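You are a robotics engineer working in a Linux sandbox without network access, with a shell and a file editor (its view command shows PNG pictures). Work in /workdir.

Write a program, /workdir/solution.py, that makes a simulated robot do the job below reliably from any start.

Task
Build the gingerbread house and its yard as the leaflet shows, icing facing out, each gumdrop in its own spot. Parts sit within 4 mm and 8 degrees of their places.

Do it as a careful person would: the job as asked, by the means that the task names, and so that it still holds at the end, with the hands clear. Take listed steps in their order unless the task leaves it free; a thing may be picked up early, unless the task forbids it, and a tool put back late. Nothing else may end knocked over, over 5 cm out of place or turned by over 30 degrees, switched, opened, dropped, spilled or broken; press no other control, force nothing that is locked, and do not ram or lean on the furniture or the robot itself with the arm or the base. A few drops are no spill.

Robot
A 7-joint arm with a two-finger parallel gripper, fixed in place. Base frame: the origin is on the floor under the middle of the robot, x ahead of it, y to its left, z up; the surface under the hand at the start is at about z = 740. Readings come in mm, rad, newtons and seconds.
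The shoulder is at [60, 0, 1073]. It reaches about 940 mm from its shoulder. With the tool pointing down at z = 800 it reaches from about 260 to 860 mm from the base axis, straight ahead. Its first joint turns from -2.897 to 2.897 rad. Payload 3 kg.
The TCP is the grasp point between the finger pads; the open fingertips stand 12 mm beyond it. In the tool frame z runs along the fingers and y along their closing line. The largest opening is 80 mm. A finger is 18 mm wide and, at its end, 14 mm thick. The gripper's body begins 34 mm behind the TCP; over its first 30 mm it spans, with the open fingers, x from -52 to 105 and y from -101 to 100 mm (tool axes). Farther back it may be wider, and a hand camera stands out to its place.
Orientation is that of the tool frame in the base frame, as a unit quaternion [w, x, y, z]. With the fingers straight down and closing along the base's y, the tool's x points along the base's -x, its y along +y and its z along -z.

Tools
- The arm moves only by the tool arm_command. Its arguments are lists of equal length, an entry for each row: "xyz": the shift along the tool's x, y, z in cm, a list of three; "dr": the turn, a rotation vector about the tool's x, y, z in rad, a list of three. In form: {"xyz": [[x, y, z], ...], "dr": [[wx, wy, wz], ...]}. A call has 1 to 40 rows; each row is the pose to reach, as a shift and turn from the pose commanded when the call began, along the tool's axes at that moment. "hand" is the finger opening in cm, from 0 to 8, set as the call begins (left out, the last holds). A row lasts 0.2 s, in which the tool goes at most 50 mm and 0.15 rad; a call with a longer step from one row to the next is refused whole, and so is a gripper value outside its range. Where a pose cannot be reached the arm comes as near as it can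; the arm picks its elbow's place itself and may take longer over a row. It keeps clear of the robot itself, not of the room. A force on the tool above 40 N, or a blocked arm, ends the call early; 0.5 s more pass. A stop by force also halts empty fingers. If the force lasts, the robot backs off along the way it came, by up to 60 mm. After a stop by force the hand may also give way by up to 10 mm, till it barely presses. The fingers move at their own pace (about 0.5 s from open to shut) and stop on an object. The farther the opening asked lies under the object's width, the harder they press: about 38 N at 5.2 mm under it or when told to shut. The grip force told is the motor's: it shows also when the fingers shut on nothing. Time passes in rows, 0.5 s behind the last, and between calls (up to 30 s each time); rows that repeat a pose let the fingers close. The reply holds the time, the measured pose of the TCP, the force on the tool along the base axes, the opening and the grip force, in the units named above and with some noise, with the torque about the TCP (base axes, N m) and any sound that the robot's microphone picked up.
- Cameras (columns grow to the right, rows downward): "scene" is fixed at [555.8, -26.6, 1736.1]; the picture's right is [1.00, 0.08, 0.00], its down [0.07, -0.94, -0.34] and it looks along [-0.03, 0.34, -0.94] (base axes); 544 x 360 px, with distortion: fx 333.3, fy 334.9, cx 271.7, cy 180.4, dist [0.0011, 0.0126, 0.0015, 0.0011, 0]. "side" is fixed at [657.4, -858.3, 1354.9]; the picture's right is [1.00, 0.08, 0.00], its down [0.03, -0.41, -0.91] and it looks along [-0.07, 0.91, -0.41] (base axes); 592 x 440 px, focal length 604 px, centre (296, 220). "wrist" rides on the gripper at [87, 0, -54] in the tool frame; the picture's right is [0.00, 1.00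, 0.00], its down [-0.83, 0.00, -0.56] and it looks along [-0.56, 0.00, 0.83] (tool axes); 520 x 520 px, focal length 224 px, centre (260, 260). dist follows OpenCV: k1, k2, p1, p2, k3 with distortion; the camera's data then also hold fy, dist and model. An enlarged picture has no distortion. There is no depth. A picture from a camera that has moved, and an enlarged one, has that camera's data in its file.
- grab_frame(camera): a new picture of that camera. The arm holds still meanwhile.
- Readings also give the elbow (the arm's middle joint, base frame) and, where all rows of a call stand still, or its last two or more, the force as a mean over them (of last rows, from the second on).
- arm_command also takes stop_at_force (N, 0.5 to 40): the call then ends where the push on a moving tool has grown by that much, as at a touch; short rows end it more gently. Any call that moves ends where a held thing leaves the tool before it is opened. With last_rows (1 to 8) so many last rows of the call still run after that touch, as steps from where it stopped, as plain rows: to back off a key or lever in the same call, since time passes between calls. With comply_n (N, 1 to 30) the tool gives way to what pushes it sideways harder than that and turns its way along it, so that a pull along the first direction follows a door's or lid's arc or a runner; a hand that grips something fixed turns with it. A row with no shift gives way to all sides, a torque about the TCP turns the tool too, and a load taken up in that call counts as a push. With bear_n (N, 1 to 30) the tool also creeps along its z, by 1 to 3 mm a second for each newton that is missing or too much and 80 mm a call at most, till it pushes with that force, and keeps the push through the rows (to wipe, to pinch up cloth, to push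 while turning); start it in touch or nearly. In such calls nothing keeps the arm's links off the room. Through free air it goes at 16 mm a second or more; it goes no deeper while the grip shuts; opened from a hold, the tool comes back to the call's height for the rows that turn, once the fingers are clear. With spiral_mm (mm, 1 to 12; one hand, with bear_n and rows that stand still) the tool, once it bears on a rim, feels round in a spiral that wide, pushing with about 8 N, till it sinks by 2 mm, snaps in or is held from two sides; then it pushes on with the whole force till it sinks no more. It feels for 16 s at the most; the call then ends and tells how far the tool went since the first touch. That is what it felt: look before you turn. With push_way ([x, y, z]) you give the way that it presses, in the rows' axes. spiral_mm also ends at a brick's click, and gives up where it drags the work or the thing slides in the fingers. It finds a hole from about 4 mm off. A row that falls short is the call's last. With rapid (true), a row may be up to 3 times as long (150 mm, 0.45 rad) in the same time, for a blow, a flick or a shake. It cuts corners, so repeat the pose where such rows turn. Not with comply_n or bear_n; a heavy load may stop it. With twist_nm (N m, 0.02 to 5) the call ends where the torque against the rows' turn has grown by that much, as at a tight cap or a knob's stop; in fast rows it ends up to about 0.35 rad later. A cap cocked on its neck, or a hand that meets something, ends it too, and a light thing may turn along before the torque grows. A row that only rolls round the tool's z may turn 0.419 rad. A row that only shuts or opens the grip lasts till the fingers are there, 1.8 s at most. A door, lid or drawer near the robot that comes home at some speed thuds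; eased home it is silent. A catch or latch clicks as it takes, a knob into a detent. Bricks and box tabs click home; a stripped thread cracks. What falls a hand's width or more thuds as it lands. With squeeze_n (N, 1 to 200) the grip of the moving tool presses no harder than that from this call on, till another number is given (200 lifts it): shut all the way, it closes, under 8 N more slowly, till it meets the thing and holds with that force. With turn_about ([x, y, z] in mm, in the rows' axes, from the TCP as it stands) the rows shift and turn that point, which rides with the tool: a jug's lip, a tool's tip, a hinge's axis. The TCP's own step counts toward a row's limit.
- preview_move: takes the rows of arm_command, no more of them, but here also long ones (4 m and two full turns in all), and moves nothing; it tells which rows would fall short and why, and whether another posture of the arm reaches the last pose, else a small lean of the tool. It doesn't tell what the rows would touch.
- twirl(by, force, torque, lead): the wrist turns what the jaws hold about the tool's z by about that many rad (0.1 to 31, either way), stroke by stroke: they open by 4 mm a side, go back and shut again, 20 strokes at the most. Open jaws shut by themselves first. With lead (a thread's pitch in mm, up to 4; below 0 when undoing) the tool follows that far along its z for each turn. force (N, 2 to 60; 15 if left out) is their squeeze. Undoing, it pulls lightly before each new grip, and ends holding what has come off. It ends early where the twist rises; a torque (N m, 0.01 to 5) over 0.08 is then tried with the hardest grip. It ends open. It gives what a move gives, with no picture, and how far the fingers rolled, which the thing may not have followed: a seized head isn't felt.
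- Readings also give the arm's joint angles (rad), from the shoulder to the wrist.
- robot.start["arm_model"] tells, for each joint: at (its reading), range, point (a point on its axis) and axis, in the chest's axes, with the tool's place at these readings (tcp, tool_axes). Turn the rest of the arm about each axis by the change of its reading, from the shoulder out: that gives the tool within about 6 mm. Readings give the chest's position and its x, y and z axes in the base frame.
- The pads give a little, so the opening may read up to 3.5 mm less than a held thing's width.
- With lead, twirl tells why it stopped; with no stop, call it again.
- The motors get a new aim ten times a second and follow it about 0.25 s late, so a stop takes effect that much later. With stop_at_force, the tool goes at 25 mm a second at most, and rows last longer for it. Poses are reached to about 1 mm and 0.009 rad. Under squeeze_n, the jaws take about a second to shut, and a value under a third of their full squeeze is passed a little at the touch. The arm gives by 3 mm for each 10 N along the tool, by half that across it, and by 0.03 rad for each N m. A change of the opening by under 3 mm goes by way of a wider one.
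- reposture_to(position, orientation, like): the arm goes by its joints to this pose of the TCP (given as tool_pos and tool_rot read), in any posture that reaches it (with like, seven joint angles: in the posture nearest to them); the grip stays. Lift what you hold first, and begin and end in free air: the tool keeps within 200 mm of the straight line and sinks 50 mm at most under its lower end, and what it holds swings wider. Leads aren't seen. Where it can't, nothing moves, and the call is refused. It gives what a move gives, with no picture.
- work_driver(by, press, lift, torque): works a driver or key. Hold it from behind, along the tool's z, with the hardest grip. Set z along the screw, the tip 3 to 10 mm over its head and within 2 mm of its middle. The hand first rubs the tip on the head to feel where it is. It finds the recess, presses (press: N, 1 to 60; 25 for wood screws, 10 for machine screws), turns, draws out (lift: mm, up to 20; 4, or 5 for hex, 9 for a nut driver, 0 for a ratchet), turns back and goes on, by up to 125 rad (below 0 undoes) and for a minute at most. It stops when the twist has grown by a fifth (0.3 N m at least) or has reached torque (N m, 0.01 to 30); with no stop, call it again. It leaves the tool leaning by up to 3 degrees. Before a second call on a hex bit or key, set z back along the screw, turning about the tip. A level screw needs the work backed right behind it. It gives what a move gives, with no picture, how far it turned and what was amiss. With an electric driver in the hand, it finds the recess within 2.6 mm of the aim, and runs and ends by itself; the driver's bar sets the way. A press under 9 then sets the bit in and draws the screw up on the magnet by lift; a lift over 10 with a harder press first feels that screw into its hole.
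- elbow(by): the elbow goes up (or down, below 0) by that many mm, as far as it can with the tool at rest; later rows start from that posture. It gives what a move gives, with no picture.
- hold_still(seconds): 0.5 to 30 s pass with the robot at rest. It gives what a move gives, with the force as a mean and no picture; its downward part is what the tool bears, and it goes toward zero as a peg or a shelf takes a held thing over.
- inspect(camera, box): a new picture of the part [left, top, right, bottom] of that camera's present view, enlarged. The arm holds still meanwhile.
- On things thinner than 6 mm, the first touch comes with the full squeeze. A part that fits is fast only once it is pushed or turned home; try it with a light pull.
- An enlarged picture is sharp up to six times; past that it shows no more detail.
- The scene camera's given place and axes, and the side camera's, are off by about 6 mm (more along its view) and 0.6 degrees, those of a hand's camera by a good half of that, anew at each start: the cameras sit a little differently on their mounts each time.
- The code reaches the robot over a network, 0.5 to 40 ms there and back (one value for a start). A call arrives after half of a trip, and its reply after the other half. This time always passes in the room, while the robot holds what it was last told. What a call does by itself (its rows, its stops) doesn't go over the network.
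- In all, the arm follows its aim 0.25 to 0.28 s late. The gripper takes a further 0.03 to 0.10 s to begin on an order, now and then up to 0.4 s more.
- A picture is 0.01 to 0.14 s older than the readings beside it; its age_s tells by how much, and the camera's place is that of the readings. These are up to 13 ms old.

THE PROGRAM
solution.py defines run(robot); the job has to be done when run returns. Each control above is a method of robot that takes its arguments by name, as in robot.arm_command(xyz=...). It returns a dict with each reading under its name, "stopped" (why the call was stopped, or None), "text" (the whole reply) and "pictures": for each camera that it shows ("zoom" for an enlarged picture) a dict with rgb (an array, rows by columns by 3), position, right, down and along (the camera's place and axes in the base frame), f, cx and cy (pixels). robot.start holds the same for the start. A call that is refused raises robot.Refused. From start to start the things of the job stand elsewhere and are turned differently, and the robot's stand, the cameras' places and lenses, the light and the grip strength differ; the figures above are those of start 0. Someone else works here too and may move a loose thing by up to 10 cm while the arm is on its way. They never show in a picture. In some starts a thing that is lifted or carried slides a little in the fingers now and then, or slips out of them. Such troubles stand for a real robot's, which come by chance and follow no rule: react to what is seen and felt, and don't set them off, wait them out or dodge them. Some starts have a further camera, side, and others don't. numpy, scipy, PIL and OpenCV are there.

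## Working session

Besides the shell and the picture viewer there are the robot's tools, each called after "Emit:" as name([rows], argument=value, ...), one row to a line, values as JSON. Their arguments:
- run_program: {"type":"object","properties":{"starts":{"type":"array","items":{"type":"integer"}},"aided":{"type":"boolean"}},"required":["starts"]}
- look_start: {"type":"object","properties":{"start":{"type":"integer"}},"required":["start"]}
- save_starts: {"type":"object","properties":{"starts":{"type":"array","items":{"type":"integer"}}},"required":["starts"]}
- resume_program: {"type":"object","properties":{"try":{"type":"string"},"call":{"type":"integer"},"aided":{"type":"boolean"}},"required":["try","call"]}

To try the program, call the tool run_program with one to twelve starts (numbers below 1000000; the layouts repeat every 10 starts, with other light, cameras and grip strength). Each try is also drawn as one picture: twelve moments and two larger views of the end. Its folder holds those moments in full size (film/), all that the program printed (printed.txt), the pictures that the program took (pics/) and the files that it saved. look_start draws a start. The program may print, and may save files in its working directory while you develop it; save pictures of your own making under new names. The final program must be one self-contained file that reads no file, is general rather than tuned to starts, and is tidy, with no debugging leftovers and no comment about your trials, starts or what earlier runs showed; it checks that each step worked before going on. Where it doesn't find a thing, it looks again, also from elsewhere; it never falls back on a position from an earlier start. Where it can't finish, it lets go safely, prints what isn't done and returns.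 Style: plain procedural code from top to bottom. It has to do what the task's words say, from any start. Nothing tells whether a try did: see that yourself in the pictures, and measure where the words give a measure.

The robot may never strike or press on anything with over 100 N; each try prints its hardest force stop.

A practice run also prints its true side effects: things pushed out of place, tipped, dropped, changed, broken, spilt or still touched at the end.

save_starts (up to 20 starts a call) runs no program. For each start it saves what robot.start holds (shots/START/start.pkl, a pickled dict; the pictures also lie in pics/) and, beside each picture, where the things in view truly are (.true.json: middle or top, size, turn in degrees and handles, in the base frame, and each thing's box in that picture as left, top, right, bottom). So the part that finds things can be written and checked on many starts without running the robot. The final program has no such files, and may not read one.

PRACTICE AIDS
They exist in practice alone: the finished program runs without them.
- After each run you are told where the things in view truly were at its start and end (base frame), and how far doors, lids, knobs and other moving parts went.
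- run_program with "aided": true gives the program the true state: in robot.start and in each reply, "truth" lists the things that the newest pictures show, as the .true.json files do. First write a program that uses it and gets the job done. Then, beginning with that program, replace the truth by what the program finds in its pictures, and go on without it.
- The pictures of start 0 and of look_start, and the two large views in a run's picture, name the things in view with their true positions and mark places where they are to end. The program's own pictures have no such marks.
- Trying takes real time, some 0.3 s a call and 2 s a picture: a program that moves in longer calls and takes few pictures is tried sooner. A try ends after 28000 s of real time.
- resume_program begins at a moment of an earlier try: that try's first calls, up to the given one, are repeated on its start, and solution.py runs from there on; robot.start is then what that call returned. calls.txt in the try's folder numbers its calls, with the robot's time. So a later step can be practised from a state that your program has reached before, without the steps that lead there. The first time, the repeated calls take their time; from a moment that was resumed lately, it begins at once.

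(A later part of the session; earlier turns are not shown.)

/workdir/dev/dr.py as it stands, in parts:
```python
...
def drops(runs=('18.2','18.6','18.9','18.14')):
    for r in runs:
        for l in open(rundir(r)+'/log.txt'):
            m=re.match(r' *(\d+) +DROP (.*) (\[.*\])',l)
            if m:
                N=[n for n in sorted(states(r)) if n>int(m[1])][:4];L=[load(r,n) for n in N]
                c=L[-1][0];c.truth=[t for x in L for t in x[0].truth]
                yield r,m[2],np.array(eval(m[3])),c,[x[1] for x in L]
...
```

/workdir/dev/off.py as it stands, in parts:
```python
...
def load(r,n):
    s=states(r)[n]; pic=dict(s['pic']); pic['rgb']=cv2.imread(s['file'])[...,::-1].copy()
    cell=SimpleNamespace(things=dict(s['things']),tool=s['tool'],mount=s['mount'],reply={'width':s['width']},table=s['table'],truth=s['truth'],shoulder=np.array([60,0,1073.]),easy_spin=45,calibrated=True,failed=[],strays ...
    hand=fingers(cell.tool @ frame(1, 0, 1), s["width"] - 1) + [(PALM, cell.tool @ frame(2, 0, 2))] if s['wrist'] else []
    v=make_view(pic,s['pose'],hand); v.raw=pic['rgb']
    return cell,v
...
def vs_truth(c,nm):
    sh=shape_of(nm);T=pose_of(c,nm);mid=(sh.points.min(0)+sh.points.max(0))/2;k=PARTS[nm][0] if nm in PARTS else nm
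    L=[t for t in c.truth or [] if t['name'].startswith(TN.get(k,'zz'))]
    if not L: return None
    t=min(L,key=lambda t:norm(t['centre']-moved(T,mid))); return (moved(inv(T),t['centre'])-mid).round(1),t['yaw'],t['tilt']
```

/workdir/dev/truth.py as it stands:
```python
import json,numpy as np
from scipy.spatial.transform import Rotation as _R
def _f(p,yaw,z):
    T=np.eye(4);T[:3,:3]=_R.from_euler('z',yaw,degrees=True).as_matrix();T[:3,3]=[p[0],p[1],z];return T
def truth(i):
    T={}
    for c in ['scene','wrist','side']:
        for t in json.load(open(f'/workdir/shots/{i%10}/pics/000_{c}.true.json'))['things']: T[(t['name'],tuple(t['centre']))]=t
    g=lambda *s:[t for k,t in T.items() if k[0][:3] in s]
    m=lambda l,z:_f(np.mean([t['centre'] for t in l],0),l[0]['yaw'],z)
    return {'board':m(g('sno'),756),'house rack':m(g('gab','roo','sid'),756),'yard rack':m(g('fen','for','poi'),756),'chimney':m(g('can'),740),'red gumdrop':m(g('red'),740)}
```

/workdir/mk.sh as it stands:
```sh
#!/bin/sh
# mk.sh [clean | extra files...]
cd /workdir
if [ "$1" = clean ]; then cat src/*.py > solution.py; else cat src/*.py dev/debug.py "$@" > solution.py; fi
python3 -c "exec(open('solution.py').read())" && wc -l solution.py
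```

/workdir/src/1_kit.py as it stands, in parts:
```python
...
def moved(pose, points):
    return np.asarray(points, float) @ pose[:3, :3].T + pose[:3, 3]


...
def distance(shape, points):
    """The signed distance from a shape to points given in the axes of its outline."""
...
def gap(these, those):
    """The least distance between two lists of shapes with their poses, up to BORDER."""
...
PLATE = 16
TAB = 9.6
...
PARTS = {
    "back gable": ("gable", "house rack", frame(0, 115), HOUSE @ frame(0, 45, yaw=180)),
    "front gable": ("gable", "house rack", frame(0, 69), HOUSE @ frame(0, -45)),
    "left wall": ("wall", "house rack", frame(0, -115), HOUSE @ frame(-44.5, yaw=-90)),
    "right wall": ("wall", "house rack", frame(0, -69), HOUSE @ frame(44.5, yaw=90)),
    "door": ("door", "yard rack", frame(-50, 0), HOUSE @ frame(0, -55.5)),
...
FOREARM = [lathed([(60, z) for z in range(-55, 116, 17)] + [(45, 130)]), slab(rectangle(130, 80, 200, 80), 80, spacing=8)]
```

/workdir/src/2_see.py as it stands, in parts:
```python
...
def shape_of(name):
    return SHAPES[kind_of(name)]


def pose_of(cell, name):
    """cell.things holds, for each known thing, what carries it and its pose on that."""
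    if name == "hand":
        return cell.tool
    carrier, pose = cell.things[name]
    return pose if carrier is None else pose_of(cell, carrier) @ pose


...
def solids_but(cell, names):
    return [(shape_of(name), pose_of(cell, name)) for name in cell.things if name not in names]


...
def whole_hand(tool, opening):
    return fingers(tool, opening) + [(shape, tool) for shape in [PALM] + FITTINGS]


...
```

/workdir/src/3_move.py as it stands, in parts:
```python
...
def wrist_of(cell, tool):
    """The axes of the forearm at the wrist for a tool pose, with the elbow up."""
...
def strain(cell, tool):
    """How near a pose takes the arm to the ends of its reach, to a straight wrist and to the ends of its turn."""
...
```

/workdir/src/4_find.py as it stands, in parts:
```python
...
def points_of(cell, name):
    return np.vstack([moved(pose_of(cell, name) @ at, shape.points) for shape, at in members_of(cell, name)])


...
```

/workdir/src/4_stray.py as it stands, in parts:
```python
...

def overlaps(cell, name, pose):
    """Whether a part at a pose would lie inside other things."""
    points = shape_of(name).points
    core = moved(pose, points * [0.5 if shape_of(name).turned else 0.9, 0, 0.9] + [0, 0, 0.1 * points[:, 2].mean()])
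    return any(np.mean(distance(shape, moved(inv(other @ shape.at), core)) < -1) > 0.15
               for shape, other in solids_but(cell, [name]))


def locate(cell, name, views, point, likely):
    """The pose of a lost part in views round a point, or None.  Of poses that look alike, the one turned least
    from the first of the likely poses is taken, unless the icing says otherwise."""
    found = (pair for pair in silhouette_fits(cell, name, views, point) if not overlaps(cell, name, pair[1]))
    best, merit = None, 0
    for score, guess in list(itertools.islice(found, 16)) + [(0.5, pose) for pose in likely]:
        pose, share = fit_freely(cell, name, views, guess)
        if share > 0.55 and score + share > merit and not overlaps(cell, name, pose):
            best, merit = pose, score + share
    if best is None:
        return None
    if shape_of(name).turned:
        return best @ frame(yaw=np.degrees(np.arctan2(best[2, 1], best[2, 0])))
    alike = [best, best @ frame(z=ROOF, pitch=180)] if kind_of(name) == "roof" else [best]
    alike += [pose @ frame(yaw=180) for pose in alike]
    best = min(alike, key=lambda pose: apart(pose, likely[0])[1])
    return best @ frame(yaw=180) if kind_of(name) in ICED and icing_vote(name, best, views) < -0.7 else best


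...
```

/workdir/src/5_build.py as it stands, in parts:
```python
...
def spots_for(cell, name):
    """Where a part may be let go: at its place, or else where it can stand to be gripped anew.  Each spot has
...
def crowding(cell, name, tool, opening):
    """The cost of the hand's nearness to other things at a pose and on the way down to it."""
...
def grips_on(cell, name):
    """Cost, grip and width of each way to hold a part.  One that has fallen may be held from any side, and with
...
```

```bash
cd /workdir; ls dev runs; cat dev/debug.py dev/st.py dev/dr.py dev/x3.py ck.py sm.py
```

```text
dev:
an1.py
ba.py
base0.py
debug.py
dr.py
fc.py
fg.py
ih.py
ih2.py
ih3.py
ih4.py
kin.py
lay.py
off.py
plan.py
prof.py
rect.py
st.py
tr.py
truth.py
x1.py
x2.py
x3.py

runs:
002_start0
003_start0
004_start0
005_start0
006_start0
007_start3
008_start3
010_start0
011_start0
012_start0
013_start0
013_start1
013_start2
013_start3
013_start4
014_start1
014_start2
014_start3
014_start4
014_start5
014_start6
014_start7
014_start8
014_start9
016_start3
016_start8
017_start10
017_start11
017_start12
017_start13
017_start14
017_start15
017_start16
017_start17
017_start18
017_start2
017_start6
017_start9
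018_start14
018_start2
018_start6
018_start9


# ======== debug layer
import pickle, time, sys, traceback
np.set_printoptions(suppress=True, precision=2, linewidth=200)
_L = []; _S = []; _C = {"n": 0, "depth": 0}
def _p(*a): _L.append(f"{_C['n']:4d} " + "  " * _C["depth"] + " ".join(str(x) for x in a))
def _D(a, b):
    s = as_step(inv(a) @ b); return np.r_[s[:3], np.degrees(s[3:])].round(2)
def _P(T): return np.r_[T[:3, 3], Rotation.from_matrix(T[:3, :3]).as_euler("ZYX", degrees=True)].round(1)
_TN={'gable':'gable','wall':'side','door':'door','roof':'roof','chimney':'candy','forked tree':'forked','pointed tree':'pointed','stick':'pepper','fence':'fence'}
def _held(r):
    c = _C.get("cell")
    h = c and carried_by(c, "hand")
    if not h or "truth" not in r: return ""
    c2 = SimpleNamespace(things=c.things); note(c2, r); T = pose_of(c2, h[0]); sh = shape_of(h[0]); mid = (sh.points.min(0) + sh.points.max(0)) / 2
    L = [t for t in r["truth"] if t["name"].startswith(_TN.get(PARTS[h[0]][0], h[0]))]
    if not L: return ""
    t = min(L, key=lambda t: norm(t["centre"] - moved(T, mid)))
    return f"T{(moved(inv(T), t['centre']) - mid).round(1)} {t['tilt']}"
class _Robot:
    def __init__(s, r): s.r = r; s.start = r.start; s.Refused = r.Refused
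    def __getattr__(s, k):
        f = getattr(s.r, k)
        def g(**kw):
            _C["n"] += 1
            r = f(**kw); _C["last"] = r
            if "truth" in r: _C["truth"] = r["truth"]
            if k == "preview_move" and "would fall short" in r: _p("SHORT", r["would fall short"][-170:])
            if "tool_pos" in r:
                _p(".", k if k != "arm_command" else len(kw["xyz"]), r["tool_pos"], "F", r["ft_force"], "w", r["width"],
                   {a: b for a, b in kw.items() if a not in ("xyz", "dr")} or "", ("STOP " + r["stopped"][:110]) if r["stopped"] else "",
                   _held(r), *[f"[{a}: {str(b)[:150]}]" for a, b in r.items() if a not in _KEYS])
            return r
        return g
_KEYS = {"stopped", "text", "time_s", "tool_pos", "tool_rot", "ft_force", "ft_torque", "width", "grip_force", "joint angles", "elbow",
         "chest position", "chest axes", "pictures", "truth", "joints allow a turn about the tool's z of"}
def _short(x):
    if isinstance(x, np.ndarray) and x.shape == (4, 4): return _P(x)
    if isinstance(x, (float, np.floating)): return round(float(x), 2)
    if isinstance(x, (str, int, bool, np.bool_)) or x is None: return x
    if isinstance(x, tuple): return "(" + " ".join(str(_short(y)) for y in x) + ")"
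    if hasattr(x, "grip"): return f"{x.name} cost {x.cost:.1f} grip {_P(x.grip)} {x.carrier} {_P(x.at)[3]} {x.final}"
    return "_"
def _wrap(name):
    if name not in globals(): return
    f = globals()[name]
    def g(cell, *a, **k):
        _C["cell"] = cell
        _p(">" + name, *[_short(x) for x in a if name != "seat"]); _C["depth"] += 1
        if name == "measure_held": before = cell.things[a[0]][1]; _C["quiet"] = 1
        try: r = f(cell, *a, **k)
        finally: _C["depth"] -= 1; nq = _C.get("quiet"); _C["quiet"] = 0
        if name == "measure_held": _p("INHAND", _D(np.eye(4), cell.things[a[0]][1] @ inv(before)), "best share", round(float(_C.get("best", 0)), 2), "fits", nq); _C["best"] = 0
        _p("<" + name, _short(r), *([cell.reply["joint angles"]] if name == "travel" else []),
           *([_D(a[0], cell.tool)] if name in ("settle", "travel") else []), *([_P(cell.mount), cell.table] if name == "calibrate" else []))
        return r
    globals()[name] = g
for _n in "seek confirm calibrate travel settle cheapest make_room pick place measure_held seat seek_again verify recover stand_up set_down final_check let_go find_stray locate look_over".split(): _wrap(_n)
_fit = fit
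def fit(views, members, pose, others, span, *a, **k):
    r = _fit(views, members, pose, others, span, *a, **k)
    nm = [a for a, b in SHAPES.items() if b is members[0][0]]
    if _C.get("quiet"): _C["quiet"] += 1
    if _C.get("quiet") and nm != ["board"]: _C["best"] = max(_C.get("best", 0), r[1])
    if _C.get("quiet", 0) < 3 or nm == ["board"]: _p("fit", nm[0] if nm else "?", len(members), _D(pose, r[0]), "share", round(float(r[1]), 2), "->", _P(r[0]))
    return r
_mv = make_view
def make_view(picture, pose, hand=()):
    cell = _C["cell"]
    _S.append(dict(n=_C["n"], pic={k: v for k, v in picture.items() if k != "rgb"}, pose=pose, wrist=bool(hand), tool=cell.tool, mount=cell.mount,
                   width=cell.reply["width"], done=list(cell.done), things=dict(cell.things), truth=_C.get("truth"), table=cell.table))
    _p("PIC", "wrist" if hand else "scene", "f", picture["f"])
    return _mv(picture, pose, hand)
_run = run
def run(robot):
    t = time.time(), time.process_time()
    try: _run(_Robot(robot))
    except Exception: print(traceback.format_exc()[-350:])
    finally:
        open("log.txt", "w").write("\n".join(_L) + "\n"); pickle.dump(_S, open("states.pkl", "wb"))
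        print("real", round(time.time() - t[0]), "cpu", round(time.process_time() - t[1]))
__name__='x'
exec(open('/workdir/dev/dr.py').read())
exec(open('/workdir/dev/plan.py').read())
last=None
for r,nm,p,c,V in drops(sys.argv[1:]):
    if r!=last: found={};last=r
    c.things.update(found)
    pose=locate(c,nm,V,p,[pose_of(c,PARTS[nm][1])@PARTS[nm][2] if PARTS[nm][1] else np.eye(4)])
    if pose is None: print(r,nm,None);continue
    found[nm]=c.things[nm]=None,pose;c.strays.add(nm)
    for o in list(PARTS)[:list(PARTS).index(nm)]: c.things[o]='board',PARTS[o][3];c.done.append(o)
    t=time.time();L=grips_for(c,nm)
    try: q=choose(c,L);q=f'rank {q.rank} cost {q.cost:.0f} {P(q.grip)} w {q.width}'
    except RuntimeError: q='NONE'
    print(r,nm,round(norm(vs_truth(c,nm)[0]),1),'tilt',round(np.degrees(np.arccos(pose[2,2]))),len(L),q,round(time.time()-t),flush=True)
exec(open('/workdir/dev/off.py').read())
import re
def drops(runs=('18.2','18.6','18.9','18.14')):
    for r in runs:
        for l in open(rundir(r)+'/log.txt'):
            m=re.match(r' *(\d+) +DROP (.*) (\[.*\])',l)
            if m:
                N=[n for n in sorted(states(r)) if n>int(m[1])][:4];L=[load(r,n) for n in N]
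                c=L[-1][0];c.truth=[t for x in L for t in x[0].truth]
                yield r,m[2],np.array(eval(m[3])),c,[x[1] for x in L]
if __name__=='__main__':
    ims=[]
    for r,nm,p,c,V in drops():
        u=project(V[1],p).astype(int).clip(130,390);im=(255*(V[1].raw[u[1]-130:u[1]+130,u[0]-130:u[0]+130]/255)**.7).astype(np.uint8).copy();cv2.putText(im,f'{r} {nm}',(3,14),0,.5,(255,0,255),1);ims.append(im)
    sheet(ims,7,s=.85)

def build_order(cell):
    k = int(abs(pose_of(cell, "board")[0, 3]) + 0.5)
    cell.rng = np.random.default_rng(k)
    g = {589: 0, 487: 1, 528: 2, 503: 3}[min((589, 487, 528, 503), key=lambda v: abs(v - k))]
    return [["back gable", "left wall", "left fence", "pointed tree", "chimney", "red gumdrop", "green gumdrop"],
            ["front gable", "right wall", "door", "right stick", "chimney", "red gumdrop"],
            ["left roof", "left wall", "forked tree", "right fence", "red gumdrop", "back gable"],
            ["right roof", "back gable", "left stick", "door", "pointed tree", "chimney"]][g]
def install(cell, name):
    plan = choose(cell, grips_for(cell, name))
    if not grasp(cell, plan): return
    h = cell.rng.uniform(35, 60); t = cell.tool
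    follow(cell, [raised(t, z) for z in (2, 4, 7, 10, 14, 22)] + [raised(t, h) @ frame(y=cell.rng.choice([-2, 2]), roll=cell.rng.normal() * 2, pitch=cell.rng.normal() * (25 if PARTS[name][1] is None else 2))] * 1, rapid=True)
    set_fingers(cell, plan.width + 10)
    p = pose_of(cell, name)[:3, 3]; del cell.things[name]; _p("DROP", name, p.round().tolist())
    go(cell, raised(cell.tool, 60))
    for spin in (-90, 0, 90, 180):
        travel(cell, viewpoint(cell, p, spin), hand=8); look(cell, p + ring(260, 260, 0))
# ck.py RUN : end state against the plan, from the truth in the last states (aided runs)
exec(open('/workdir/dev/off.py').read())
for d in sorted(glob.glob(f'/workdir/runs/{int(sys.argv[1]):03d}_*'),key=lambda d:int(d.split('start')[1])):
    S=pickle.load(open(d+'/states.pkl','rb'));T=[t for s in S[-5:] for t in s['truth'] or []];b=[t for t in T if t['name'].startswith('snow')]
    if not b: print(d,'no truth');continue
    B=frame(*b[-1]['centre'][:2],756,yaw=b[-1]['yaw']);o=[];w=0
    for nm,(k,_,_,at) in PARTS.items():
        if k=='gumdrop' and nm!='red gumdrop': continue
        sh=SHAPES[k];mid=moved(B@at,(sh.points.min(0)+sh.points.max(0))/2);L=[t for t in T if t['name'].startswith(TN[k])]
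        if not L: o.append(nm+' unseen');continue
        t=min(L,key=lambda t:norm(t['centre']-mid));e=norm(t['centre']-mid);y=(t['yaw']-np.degrees(np.arctan2((B@at)[1,0],(B@at)[0,0]))+180)%360-180
        if k in SAME: y=0 if SHAPES[k].turned else (y+90)%180-90
        if e>3 or abs(y)>5: o.append(f'{nm} {e:.0f}mm {y:.0f}deg')
        w=max(w,e)
    print(d.split('start')[1],'worst',round(w,1),o[:4])
# per part: calls, looks, retries
import sys,glob,re
for d in sorted(glob.glob(f'/workdir/runs/{int(sys.argv[1]):03d}_*')):
    o=[];L=open(d+'/log.txt').read().split('\n');P=[(i,l) for i,l in enumerate(L) if '>pick' in l]+[(len(L)-2,L[-2])]
    for (i,l),(j,m) in zip(P,P[1:]):
        seg='\n'.join(L[i:j]);a,b=int(l.split()[0]),int(m.split()[0]);n=seg.count('INHAND');v=seg[seg.find('>verify'):].count('PIC')
        f=(f' looks{n}' if n>3 else '')+(f' ver{v}' if v>1 and 'right fence' not in l else '')+(' seek' if '>seek' in seg else '')+(' trvF' if '<travel False' in seg else '')+(' FELL' if '>find_stray' in seg else '')
        if f or b-a>40: o.append(f"{l.split('>pick ')[1][:12]} {a}-{b}{f}")
    print(d.split('start')[1],f'survey {P[0][1].split()[0]}',' | '.join(o))
```

```bash
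cd /workdir && ./mk.sh
```

```text
1521 solution.py
```

```bash
cd /workdir && cat dev/off.py dev/plan.py lg.py show.py; grep -c . runs/017_start11/calls.txt; sed -n 60,75p runs/017_start11/calls.txt | cut -c1-200
```

```text
import glob,pickle,time,sys
for f in sorted(glob.glob('/workdir/src/*.py')): exec(open(f).read())
exec(open('/workdir/dev/truth.py').read())
np.set_printoptions(suppress=True,precision=2,linewidth=170)
def D(a,b):
    s=as_step(inv(a)@b); return np.r_[s[:3],np.degrees(s[3:])].round(2)
def overlay(view,members,pose,others=(),im=None,k=1):
    if im is None: im=cv2.resize((255*(view.rgb/255)**.7).astype(np.uint8),None,fx=k,fy=k)
    eye=view.pose[:3,3]
    for s,at in members:
        p,w,wt=(lathed_edges if s.turned else slab_edges)(s,moved(inv(pose@at),eye))
        P=moved(pose@at,p);h=hidden(P,eye,view.hand+list(others)+[(s,pose@a) for s,a in members])
        for u,x in zip(project(view,P[~h]),wt[~h]):
            u=np.round((u+.5)*k-.5).astype(int)
            if 0<=u[0]<im.shape[1] and 0<=u[1]<im.shape[0]: im[u[1],u[0]]=(0,255,255) if x==1 else (255,255,0)
    return im
def group(n): return [(shape_of(n),np.eye(4))]+[(SHAPES[p[0]],p[2]) for p in PARTS.values() if p[1]==n]
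def sheet(ims,cols,out='/workdir/v/m.png',s=1):
    h=max(i.shape[0] for i in ims);w=max(i.shape[1] for i in ims)
    M=np.zeros((h*-(-len(ims)//cols),w*cols,3),np.uint8)
    for k,i in enumerate(ims): M[k//cols*h:k//cols*h+i.shape[0],k%cols*w:k%cols*w+i.shape[1]]=i
    if s!=1: M=cv2.resize(M,None,fx=s,fy=s,interpolation=cv2.INTER_AREA)
    cv2.imwrite(out,M[...,::-1])
def rundir(r):
    a,_,b=str(r).partition('.'); return glob.glob(f'/workdir/runs/{int(a):03d}_'+(f'start{b}' if b else '*'))[0]
import functools
@functools.cache
def states(r):
    S=pickle.load(open(rundir(r)+'/states.pkl','rb')); F=sorted(glob.glob(rundir(r)+'/pics/*_zoom.png'),key=lambda f:int(f.split('/')[-1].split('_')[0]))
    for s,f in zip(S,F[-len(S):]): s['file']=f
    return {s['n']:s for s in S}
def load(r,n):
    s=states(r)[n]; pic=dict(s['pic']); pic['rgb']=cv2.imread(s['file'])[...,::-1].copy()
    cell=SimpleNamespace(things=dict(s['things']),tool=s['tool'],mount=s['mount'],reply={'width':s['width']},table=s['table'],truth=s['truth'],shoulder=np.array([60,0,1073.]),easy_spin=45,calibrated=True,failed=[],strays=set(),drawn=[],done=s.get('done',[k for k,v in s['things'].items() if v[0]=='board']))
    hand=fingers(cell.tool @ frame(1, 0, 1), s["width"] - 1) + [(PALM, cell.tool @ frame(2, 0, 2))] if s['wrist'] else []
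    v=make_view(pic,s['pose'],hand); v.raw=pic['rgb']
    return cell,v
def draw(cell,v,k=1,names=None):
    im=cv2.resize((255*(v.raw/255)**.7).astype(np.uint8),None,fx=k,fy=k)
    for nm in names or cell.things: overlay(v,[(shape_of(nm),np.eye(4))],pose_of(cell,nm),solids_but(cell,[nm]),im,k)
    return im
TN={'gable':'gable','wall':'side','door':'door','roof':'roof','chimney':'candy','forked tree':'forked','pointed tree':'pointed','stick':'pepper','fence':'fence','gumdrop':'red','board':'snow'}
def vs_truth(c,nm):
    sh=shape_of(nm);T=pose_of(c,nm);mid=(sh.points.min(0)+sh.points.max(0))/2;k=PARTS[nm][0] if nm in PARTS else nm
    L=[t for t in c.truth or [] if t['name'].startswith(TN.get(k,'zz'))]
    if not L: return None
    t=min(L,key=lambda t:norm(t['centre']-moved(T,mid))); return (moved(inv(T),t['centre'])-mid).round(1),t['yaw'],t['tilt']
exec(open('/workdir/dev/off.py').read())
def _ok(c,tool):
    W=wrist_of(c,tool);h=inv(W)@tool;bend=np.degrees(np.arctan2(-h[1,2],-h[0,2]));spin=(np.degrees(np.arctan2(-h[2,0],h[2,1]))-45+180)%360-180
    return 225<norm(W[:3,3]-c.shoulder)<716 and (abs(spin)<162 or bend<10)
reachable=lambda c,t: all(_ok(c,x) for x in t)
raise_elbow=lambda c: None
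choose_grip=lambda c,nm: choose(c,grips_for(c,nm))
def P(T): return np.r_[T[:3, 3], Rotation.from_matrix(T[:3, :3]).as_euler("ZYX", degrees=True)].round(0)[:5]
def layout(i):
    r='13.0' if i==0 else f'14.{i}'
    S=states(r); n=min(k for k in S if len(S[k]['things'])==22); n=sorted(S)[sorted(S).index(n)+1]; return load(r,n)[0]
def plan_all(c,lim=7):
    out=[]
    for nm in build_order(c):
        try:
            p=choose_grip(c,nm)
            if not p.final:
                c.things[nm]=p.carrier,p.at; out.append('REST '+nm); p=choose_grip(c,nm)
            if p.cost>lim: out.append(f'{nm[:9]} {p.cost:.0f} {P(p.grip).astype(int).tolist()}')
        except (RuntimeError,AttributeError): out.append(nm+' NONE')
        c.things[nm]='board',PARTS[nm][3]; c.done.append(nm)
    return ' | '.join(out)
if __name__=='__main__':
  for i in map(int,sys.argv[1:]):
    c=layout(i); g=lambda a,b: round(norm(points_of(c,a)[:,None,:2][:len(shape_of(a).points)]-points_of(c,b)[None,:len(shape_of(b).points),:2],axis=2).min())
    print(i,'gaps',g('board','house rack'),g('board','yard rack'),g('board','leaflet'),min(g(a,b) for a in PARTS if PARTS[a][1] is None for b in c.things if b!=a and c.things[b][0] is None),plan_all(c),flush=True)
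# lg.py run from to [all]  : compact log
import sys,glob,re
r,_,q=sys.argv[1].partition('.');a,b=map(int,sys.argv[2:4]); full=len(sys.argv)>4
L=open(glob.glob(f'/workdir/runs/{int(r):03d}_'+(f'start{q}' if q else '*'))[0]+'/log.txt').read().split('\n')
ins=0;cnt=0
for prevl,l in zip([''] + L, L):
    l=re.sub(r' +',' ',l).strip()
    if not l or not l.split()[0].isdigit() or not a<=int(l.split()[0])<=b: continue
    if '>settle' in l: ins=1;cnt=0;continue
    if '<settle' in l: ins=0;l+=f' n={cnt}'
    if ins and not full and 'STOP' not in l: cnt+=1;continue
    if re.search(r'>travel|PIC|>choose|measure_held|>seat|>verify|<verify True|<seat True|<place|<pick|<seek',l): continue
    l=re.sub(r"stopped in row (\d+): the force on the tool changed.*?on the ro\w*",r'\1',l);l=re.sub(r'\[stopped in row[^]]*\]','',l)
    l=re.sub(r'\[mean force[^]]*\]\]','',l).replace("{'stop_at_force': ",'{s').replace('stopped in row','').replace(': the force on the tool changed by as much as was asked; the commanded pose now lies on the row','')
    l=re.sub(r"\[ ?\d+'s line[^]]*\]",'',l)
    l=l.replace(', ',' ').replace('[ ','[').replace(' 0. 0. 0.','').replace("'hand': ",'h')
    if '>place' in l: l=l[:l.index('cost')]
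    if re.search(r'fit (?!board|house|yard)',l) and 'PIC' not in l and len(sys.argv)==4 and prevl and '>measure_held' in prevl: continue
    if '<travel True' in l and not full: continue
    if ' fit ' in l and not full: l=l[:l.index('->')]
    print(l[:210])
# show.py run cols scale n...   (n with r suffix: raw)
exec(open('/workdir/dev/off.py').read())
import os
if os.path.exists('/workdir/v/m.png'): os.remove('/workdir/v/m.png')
r=sys.argv[1];k=float(sys.argv[3]);ims=[]
for a in sys.argv[4:]:
    if ':' in a: r,a=a.split(':')
    c,v=load(r,int(a.rstrip('r')))
    if a[-1]=='r': c.things={}
    im=draw(c,v,k); cv2.putText(im,f'{r}:{a}',(3,14),0,.5,(255,0,255),1); ims.append(im)
sheet(ims,int(sys.argv[2]))
75
60 88.9 s inspect
61 89.7 s preview_move
62 95.4 s arm_command
63 95.5 s inspect
64 96.5 s arm_command
65 99.5 s arm_command
66 100.5 s arm_command
67 101.8 s arm_command
68 104.4 s arm_command
69 104.4 s inspect
70 109.0 s arm_command
71 109.0 s inspect
72 109.1 s inspect
73 112.7 s arm_command
74 112.7 s inspect
75 112.7 s inspect
```

```bash
cd /workdir && python3 dev/dr.py; ls v
```

```text
m.png
scene.png
wrist.png
```

View /workdir/v/m.png

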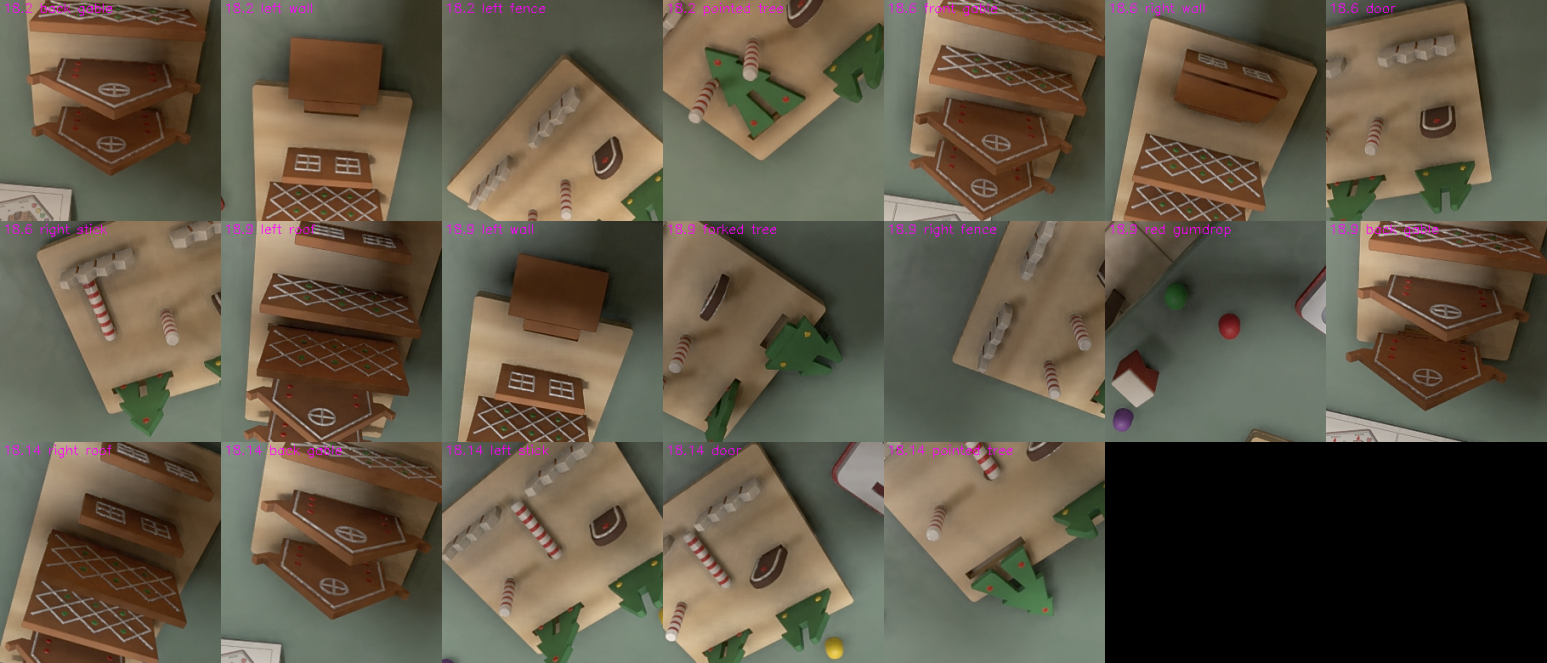

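```bash
cd /workdir && ls -la solution.py src
```

```text
-rw-r--r-- 1 agent agent 72908 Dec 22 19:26 solution.py

src:
total 84
drwxr-xr-x 2 agent agent  4096 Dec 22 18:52 .
drwxr-xr-x 9 agent agent  4096 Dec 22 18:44 ..
-rw-r--r-- 1 agent agent 11620 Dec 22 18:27 1_kit.py
-rw-r--r-- 1 agent agent 14920 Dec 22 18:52 2_see.py
-rw-r--r-- 1 agent agent  6893 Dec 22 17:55 3_move.py
-rw-r--r-- 1 agent agent  5971 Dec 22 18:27 4_find.py
-rw-r--r-- 1 agent agent  7474 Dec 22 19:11 4_stray.py
-rw-r--r-- 1 agent agent 21029 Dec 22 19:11 5_build.py
```

```bash
cd /workdir && python3 - <<'E'
s=open('src/4_stray.py').read()
old=s[s.index('def overlaps'):s.index('def locate')]
new='''def overlaps(cell, name, pose):
    """Whether a part at a pose would lie inside other things.  On edge, it may stand in a slot."""
    shape = shape_of(name)
    core = moved(pose, shape.points * [0.5 if shape.turned else 0.9, 0, 0.9] + [0, 0, 0.1 * shape.points[:, 2].mean()])
    on_edge = abs(pose[2, 2]) > 0.9 if shape.turned else abs(pose[2, 1]) < 0.4
    if on_edge and core[:, 2].min() > cell.table + PLATE - TAB - 2:
        core = core[core[:, 2] > min(cell.table + PLATE, np.median(core[:, 2]))]
    return any(np.mean(distance(other, moved(inv(at @ other.at), core)) < -1) > 0.15
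               for other, at in solids_but(cell, [name]))


'''
open('src/4_stray.py','w').write(s.replace(old,new))
E
cat > dev/st0.py <<'E'
# locate all drops, cache poses
__name__='x'
exec(open('/workdir/dev/dr.py').read())
last=None;out={}
for r,nm,p,c,V in drops(sys.argv[1:]):
    if r!=last: found={};last=r
    c.things.update(found);t=time.time()
    pose=locate(c,nm,V,p,[pose_of(c,PARTS[nm][1])@PARTS[nm][2] if PARTS[nm][1] else np.eye(4)])
    if pose is None: print(r,nm,None);continue
    found[nm]=c.things[nm]=None,pose;out[r,nm]=pose
    print(r,nm,round(norm(vs_truth(c,nm)[0]),1),'tilt',round(np.degrees(np.arccos(pose[2,2]))),vs_truth(c,nm)[2],round(time.time()-t),flush=True)
pickle.dump(out,open(f'/workdir/dev/drops_{sys.argv[1]}.pkl','wb'))
E
export OMP_NUM_THREADS=1; (python3 dev/st0.py 18.2 18.9 > /tmp/a.txt 2>&1 & python3 dev/st0.py 18.6 18.14 > /tmp/b.txt 2>&1; wait); cat /tmp/a.txt /tmp/b.txt
```

```text
18.2 back gable 0.2 tilt 0 0 7
18.2 left wall 0.9 tilt 111 111 6
18.2 left fence 0.8 tilt 0 0 7
18.2 pointed tree 0.3 tilt 91 90 7
18.9 left roof 1.3 tilt 0 0 7
18.9 left wall 0.8 tilt 110 111 6
18.9 forked tree 0.7 tilt 110 110 7
18.9 right fence 0.7 tilt 1 0 6
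18.9 red gumdrop 0.9 tilt 0 0 5
18.9 back gable 0.2 tilt 0 0 7
18.6 front gable 0.5 tilt 0 0 8
18.6 right wall 0.9 tilt 49 49 6
18.6 door 0.6 tilt 0 0 6
18.6 right stick 0.1 tilt 89 90 5
18.14 right roof 0.9 tilt 0 0 7
18.14 back gable 0.2 tilt 0 0 8
18.14 left stick 0.6 tilt 89 90 5
18.14 door 0.7 tilt 13 13 6
18.14 pointed tree 0.5 tilt 104 104 7
```

```bash
cd /workdir && cat > dev/st1.py <<'E'
# why no grips: counts by stage
__name__='x'
exec(open('/workdir/dev/dr.py').read())
exec(open('/workdir/dev/plan.py').read())
import collections
poses={**pickle.load(open('/workdir/dev/drops_18.2.pkl','rb')),**pickle.load(open('/workdir/dev/drops_18.6.pkl','rb'))}
def cases(sel):
    for r,nm,p,c,V in drops():
        if f'{r} {nm}' not in sel: continue
        c.things[nm]=None,poses[r,nm];c.strays.add(nm)
        for o in list(PARTS)[:list(PARTS).index(nm)]: c.things[o]='board',PARTS[o][3];c.done.append(o)
        yield r,nm,c
def why(c,nm,tool,opening):
    if tool[2,2]>-0.5: return 'tilt'
    if strain(c,tool)>=50: return 'strain'
    for i,(sh,po) in enumerate(whole_hand(tool,opening)+[(s,wrist_of(c,tool)) for s in FOREARM]):
        least=0.2 if i<2 else 2
        if moved(po,sh.points)[:,2].min()-c.table<=least: return f'{i} table'
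        for o in c.things:
            if o!=nm and gap([(sh,po)],[(shape_of(o),pose_of(c,o))])<=least: return f'{i} {o}'
    return 'ok' if crowding(c,nm,tool,opening)<np.inf else 'approach'
if len(sys.argv)>1:
  for r,nm,c in cases(sys.argv[1:]):
    C=collections.Counter()
    for cost,grip,w in grips_on(c,nm):
        y=why(c,nm,pose_of(c,nm)@grip,w+14);C[w,y]+=1
        if y=='ok':
            for s in spots_for(c,nm): C[w,'put',s.rank,why(c,nm,pose_of(c,s.carrier)@s.at@grip,w+8)]+=1
    print(r,nm,dict(C))
E
OMP_NUM_THREADS=1 python3 dev/st1.py "18.2 left wall" "18.2 pointed tree" "18.9 left wall" "18.9 forked tree" "18.14 pointed tree"
```

```text
18.2 left wall {(63, '0 house rack'): 30, (63, '1 table'): 102, (63, '0 table'): 132}
18.2 pointed tree {(47, '0 yard rack'): 28, (47, '1 yard rack'): 4, (47, 'strain'): 64, (29, '0 right stick'): 10, (29, 'strain'): 46, (29, '0 left stick'): 10}
18.9 left wall {(63, '0 house rack'): 33, (63, '1 table'): 99, (63, '0 table'): 132}
18.9 forked tree {(47, '2 pointed tree'): 24, (47, '0 table'): 8, (47, 'ok'): 10, (47, 'put', 0, 'tilt'): 20, (47, 'put', 1, 'tilt'): 20, (47, 'strain'): 48}
18.14 pointed tree {(47, '2 right stick'): 6, (47, '0 table'): 5, (47, '3 right stick'): 3, (47, 'ok'): 24, (47, 'put', 0, 'tilt'): 48, (47, 'put', 1, 'tilt'): 48, (47, '1 yard rack'): 8, (47, '0 yard rack'): 19, (47, 'strain'): 16, (47, '4 right stick'): 10, (47, '4 table'): 3, (29, '3 yard rack'): 1, (29, '5 right stick'): 1, (29, 'ok'): 18, (29, 'put', 0, 'tilt'): 36, (29, 'put', 1, 'tilt'): 36, (29, '0 table'): 13, (29, 'strain'): 12, (29, '4 right stick'): 6, (29, '4 table'): 4}
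```

```bash
cd /workdir && cat > /tmp/t.py <<'E'
import sys; sys.argv=sys.argv[:1]
exec(open('/workdir/dev/st1.py').read())
for r,nm,c in cases(["18.2 left wall","18.2 pointed tree","18.9 forked tree","18.14 pointed tree","18.6 right stick","18.14 left stick","18.14 door"]):
    T=pose_of(c,nm);z=points_of(c,nm)[:,2]-c.table
    print(r,nm,np.degrees(np.arcsin(T[2,:3])),z.min().round(1),z.max().round(1),c.table, vs_truth(c,nm))
print([t for t in c.truth if 'pointed' in t['name'] or 'roof' in t['name']][:2]); print(set(t['name'] for t in c.truth))
E
OMP_NUM_THREADS=1 python3 /tmp/t.py; python3 lg.py 17.11 60 80; ls runs/017_start11 runs/017_start11/film
```

```text
18.2 left wall [  0.06  69.23 -20.77] -0.4 28.3 740.316157751757 (array([-0.1,  0.5, -0.8]), -43.0, 111)
18.2 pointed tree [ 1.03 88.5  -1.09] 14.3 23.2 740.316157751757 (array([0.2, 0.2, 0.1]), -39.0, 90)
18.6 right stick [89.17 -0.    0.83] 15.2 26.1 740.3403147308668 (array([ 0. , -0.1, -0.1]), -74.0, 90)
18.9 forked tree [  0.06 -70.37 -19.63] -0.2 30.7 740.4862732886934 (array([-0.6, -0.4,  0.2]), -22.0, 110)
18.14 left stick [89.05  0.    0.95] 15.4 26.4 740.4741607100127 (array([-0.4,  0.4,  0.1]), -53.0, 90)
18.14 door [-13.3   -0.9   76.67] 7.6 60.7 740.4741607100127 (array([-0.1,  0.4,  0.6]), -53.0, 13)
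18.14 pointed tree [ -1.71 -75.63 -14.26] 0.0 28.7 740.4741607100127 (array([ 0.1,  0.4, -0.3]), -48.0, 104)
[{'name': 'roof cookie', 'centre': [246.0, 375.0, 796.0], 'size': [118.0, 7.0, 81.0], 'yaw': -48.0, 'tilt': 0, 'foot_top_z': [756.0, 837.0]}, {'name': 'roof cookie', 'centre': [283.0, 409.0, 786.0], 'size': [118.0, 7.0, 81.0], 'yaw': -47.0, 'tilt': 0, 'foot_top_z': [746.0, 827.0]}]
{'candy chimney', 'roof cookie', 'door cookie', 'gable cookie', 'forked tree cookie', 'fence cookie', 'pointed tree cookie', 'snow board', 'red gumdrop', 'side wall cookie', 'peppermint stick'}
60 fit board 2 [-0.22 0.29 -0.07] share 0.89 
60 fit gable 1 [0. -0.21 0.61 -0.27 -0.07 -0.38] share 0.89 
60 >pick front gable
60 >cheapest _
61 <cheapest front gable cost 0.6 grip [0. 0. 80. 180. -10. 180.] board 0.0 True
62 . 26 [23.1 607.5 895.2] F [0.3 0.5 -0.7] w 21.3 {h2.1}
63 fit house rack 6 [0.02 -0.01 -0.07] share 0.86 
64 . 2 [23.3 608.6 879.4] F [0.4 0.1 0.4] w 21.3
65 . 12 [22.9 609.9 834.7] F [0.0 0.0 -0.5] w 21.3 {s5}
66 <settle True [-0.57 -0.49 0.11 -0.08 -0.3 0.05] n=1
67 . 3 [23.6 608.4 835.8] F [0.9 -0.5 0.0] w 6.6 {h0.0} 
68 . 10 [23.0 608.8 896.0] F [0.1 0.1 0.1] w 0.1 T[5.1 32.6 -63.3] 40
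68 >place front gable 
69 >find_fallen front gable
70 . 20 [27.6 539.8 1029.9] F [0.4 0.4 -0.3] w 79.9 {h8} T[76.3 -21.2 -255. ] 90 
73 . 15 [98.0 544.2 1030.2] F [0.2 0.5 0.1] w 79.9 {h8} T[-115.2 140. -178.8] 0 
runs/017_start11:
calls.txt
film
film.png
log.txt
pics
printed.txt
solution.py
states.pkl

runs/017_start11/film:
00_0s.png
01_13s.png
02_21s.png
03_40s.png
04_47s.png
05_58s.png
06_64s.png
07_78s.png
08_84s.png
09_95s.png
10_100s.png
11_113s.png
```

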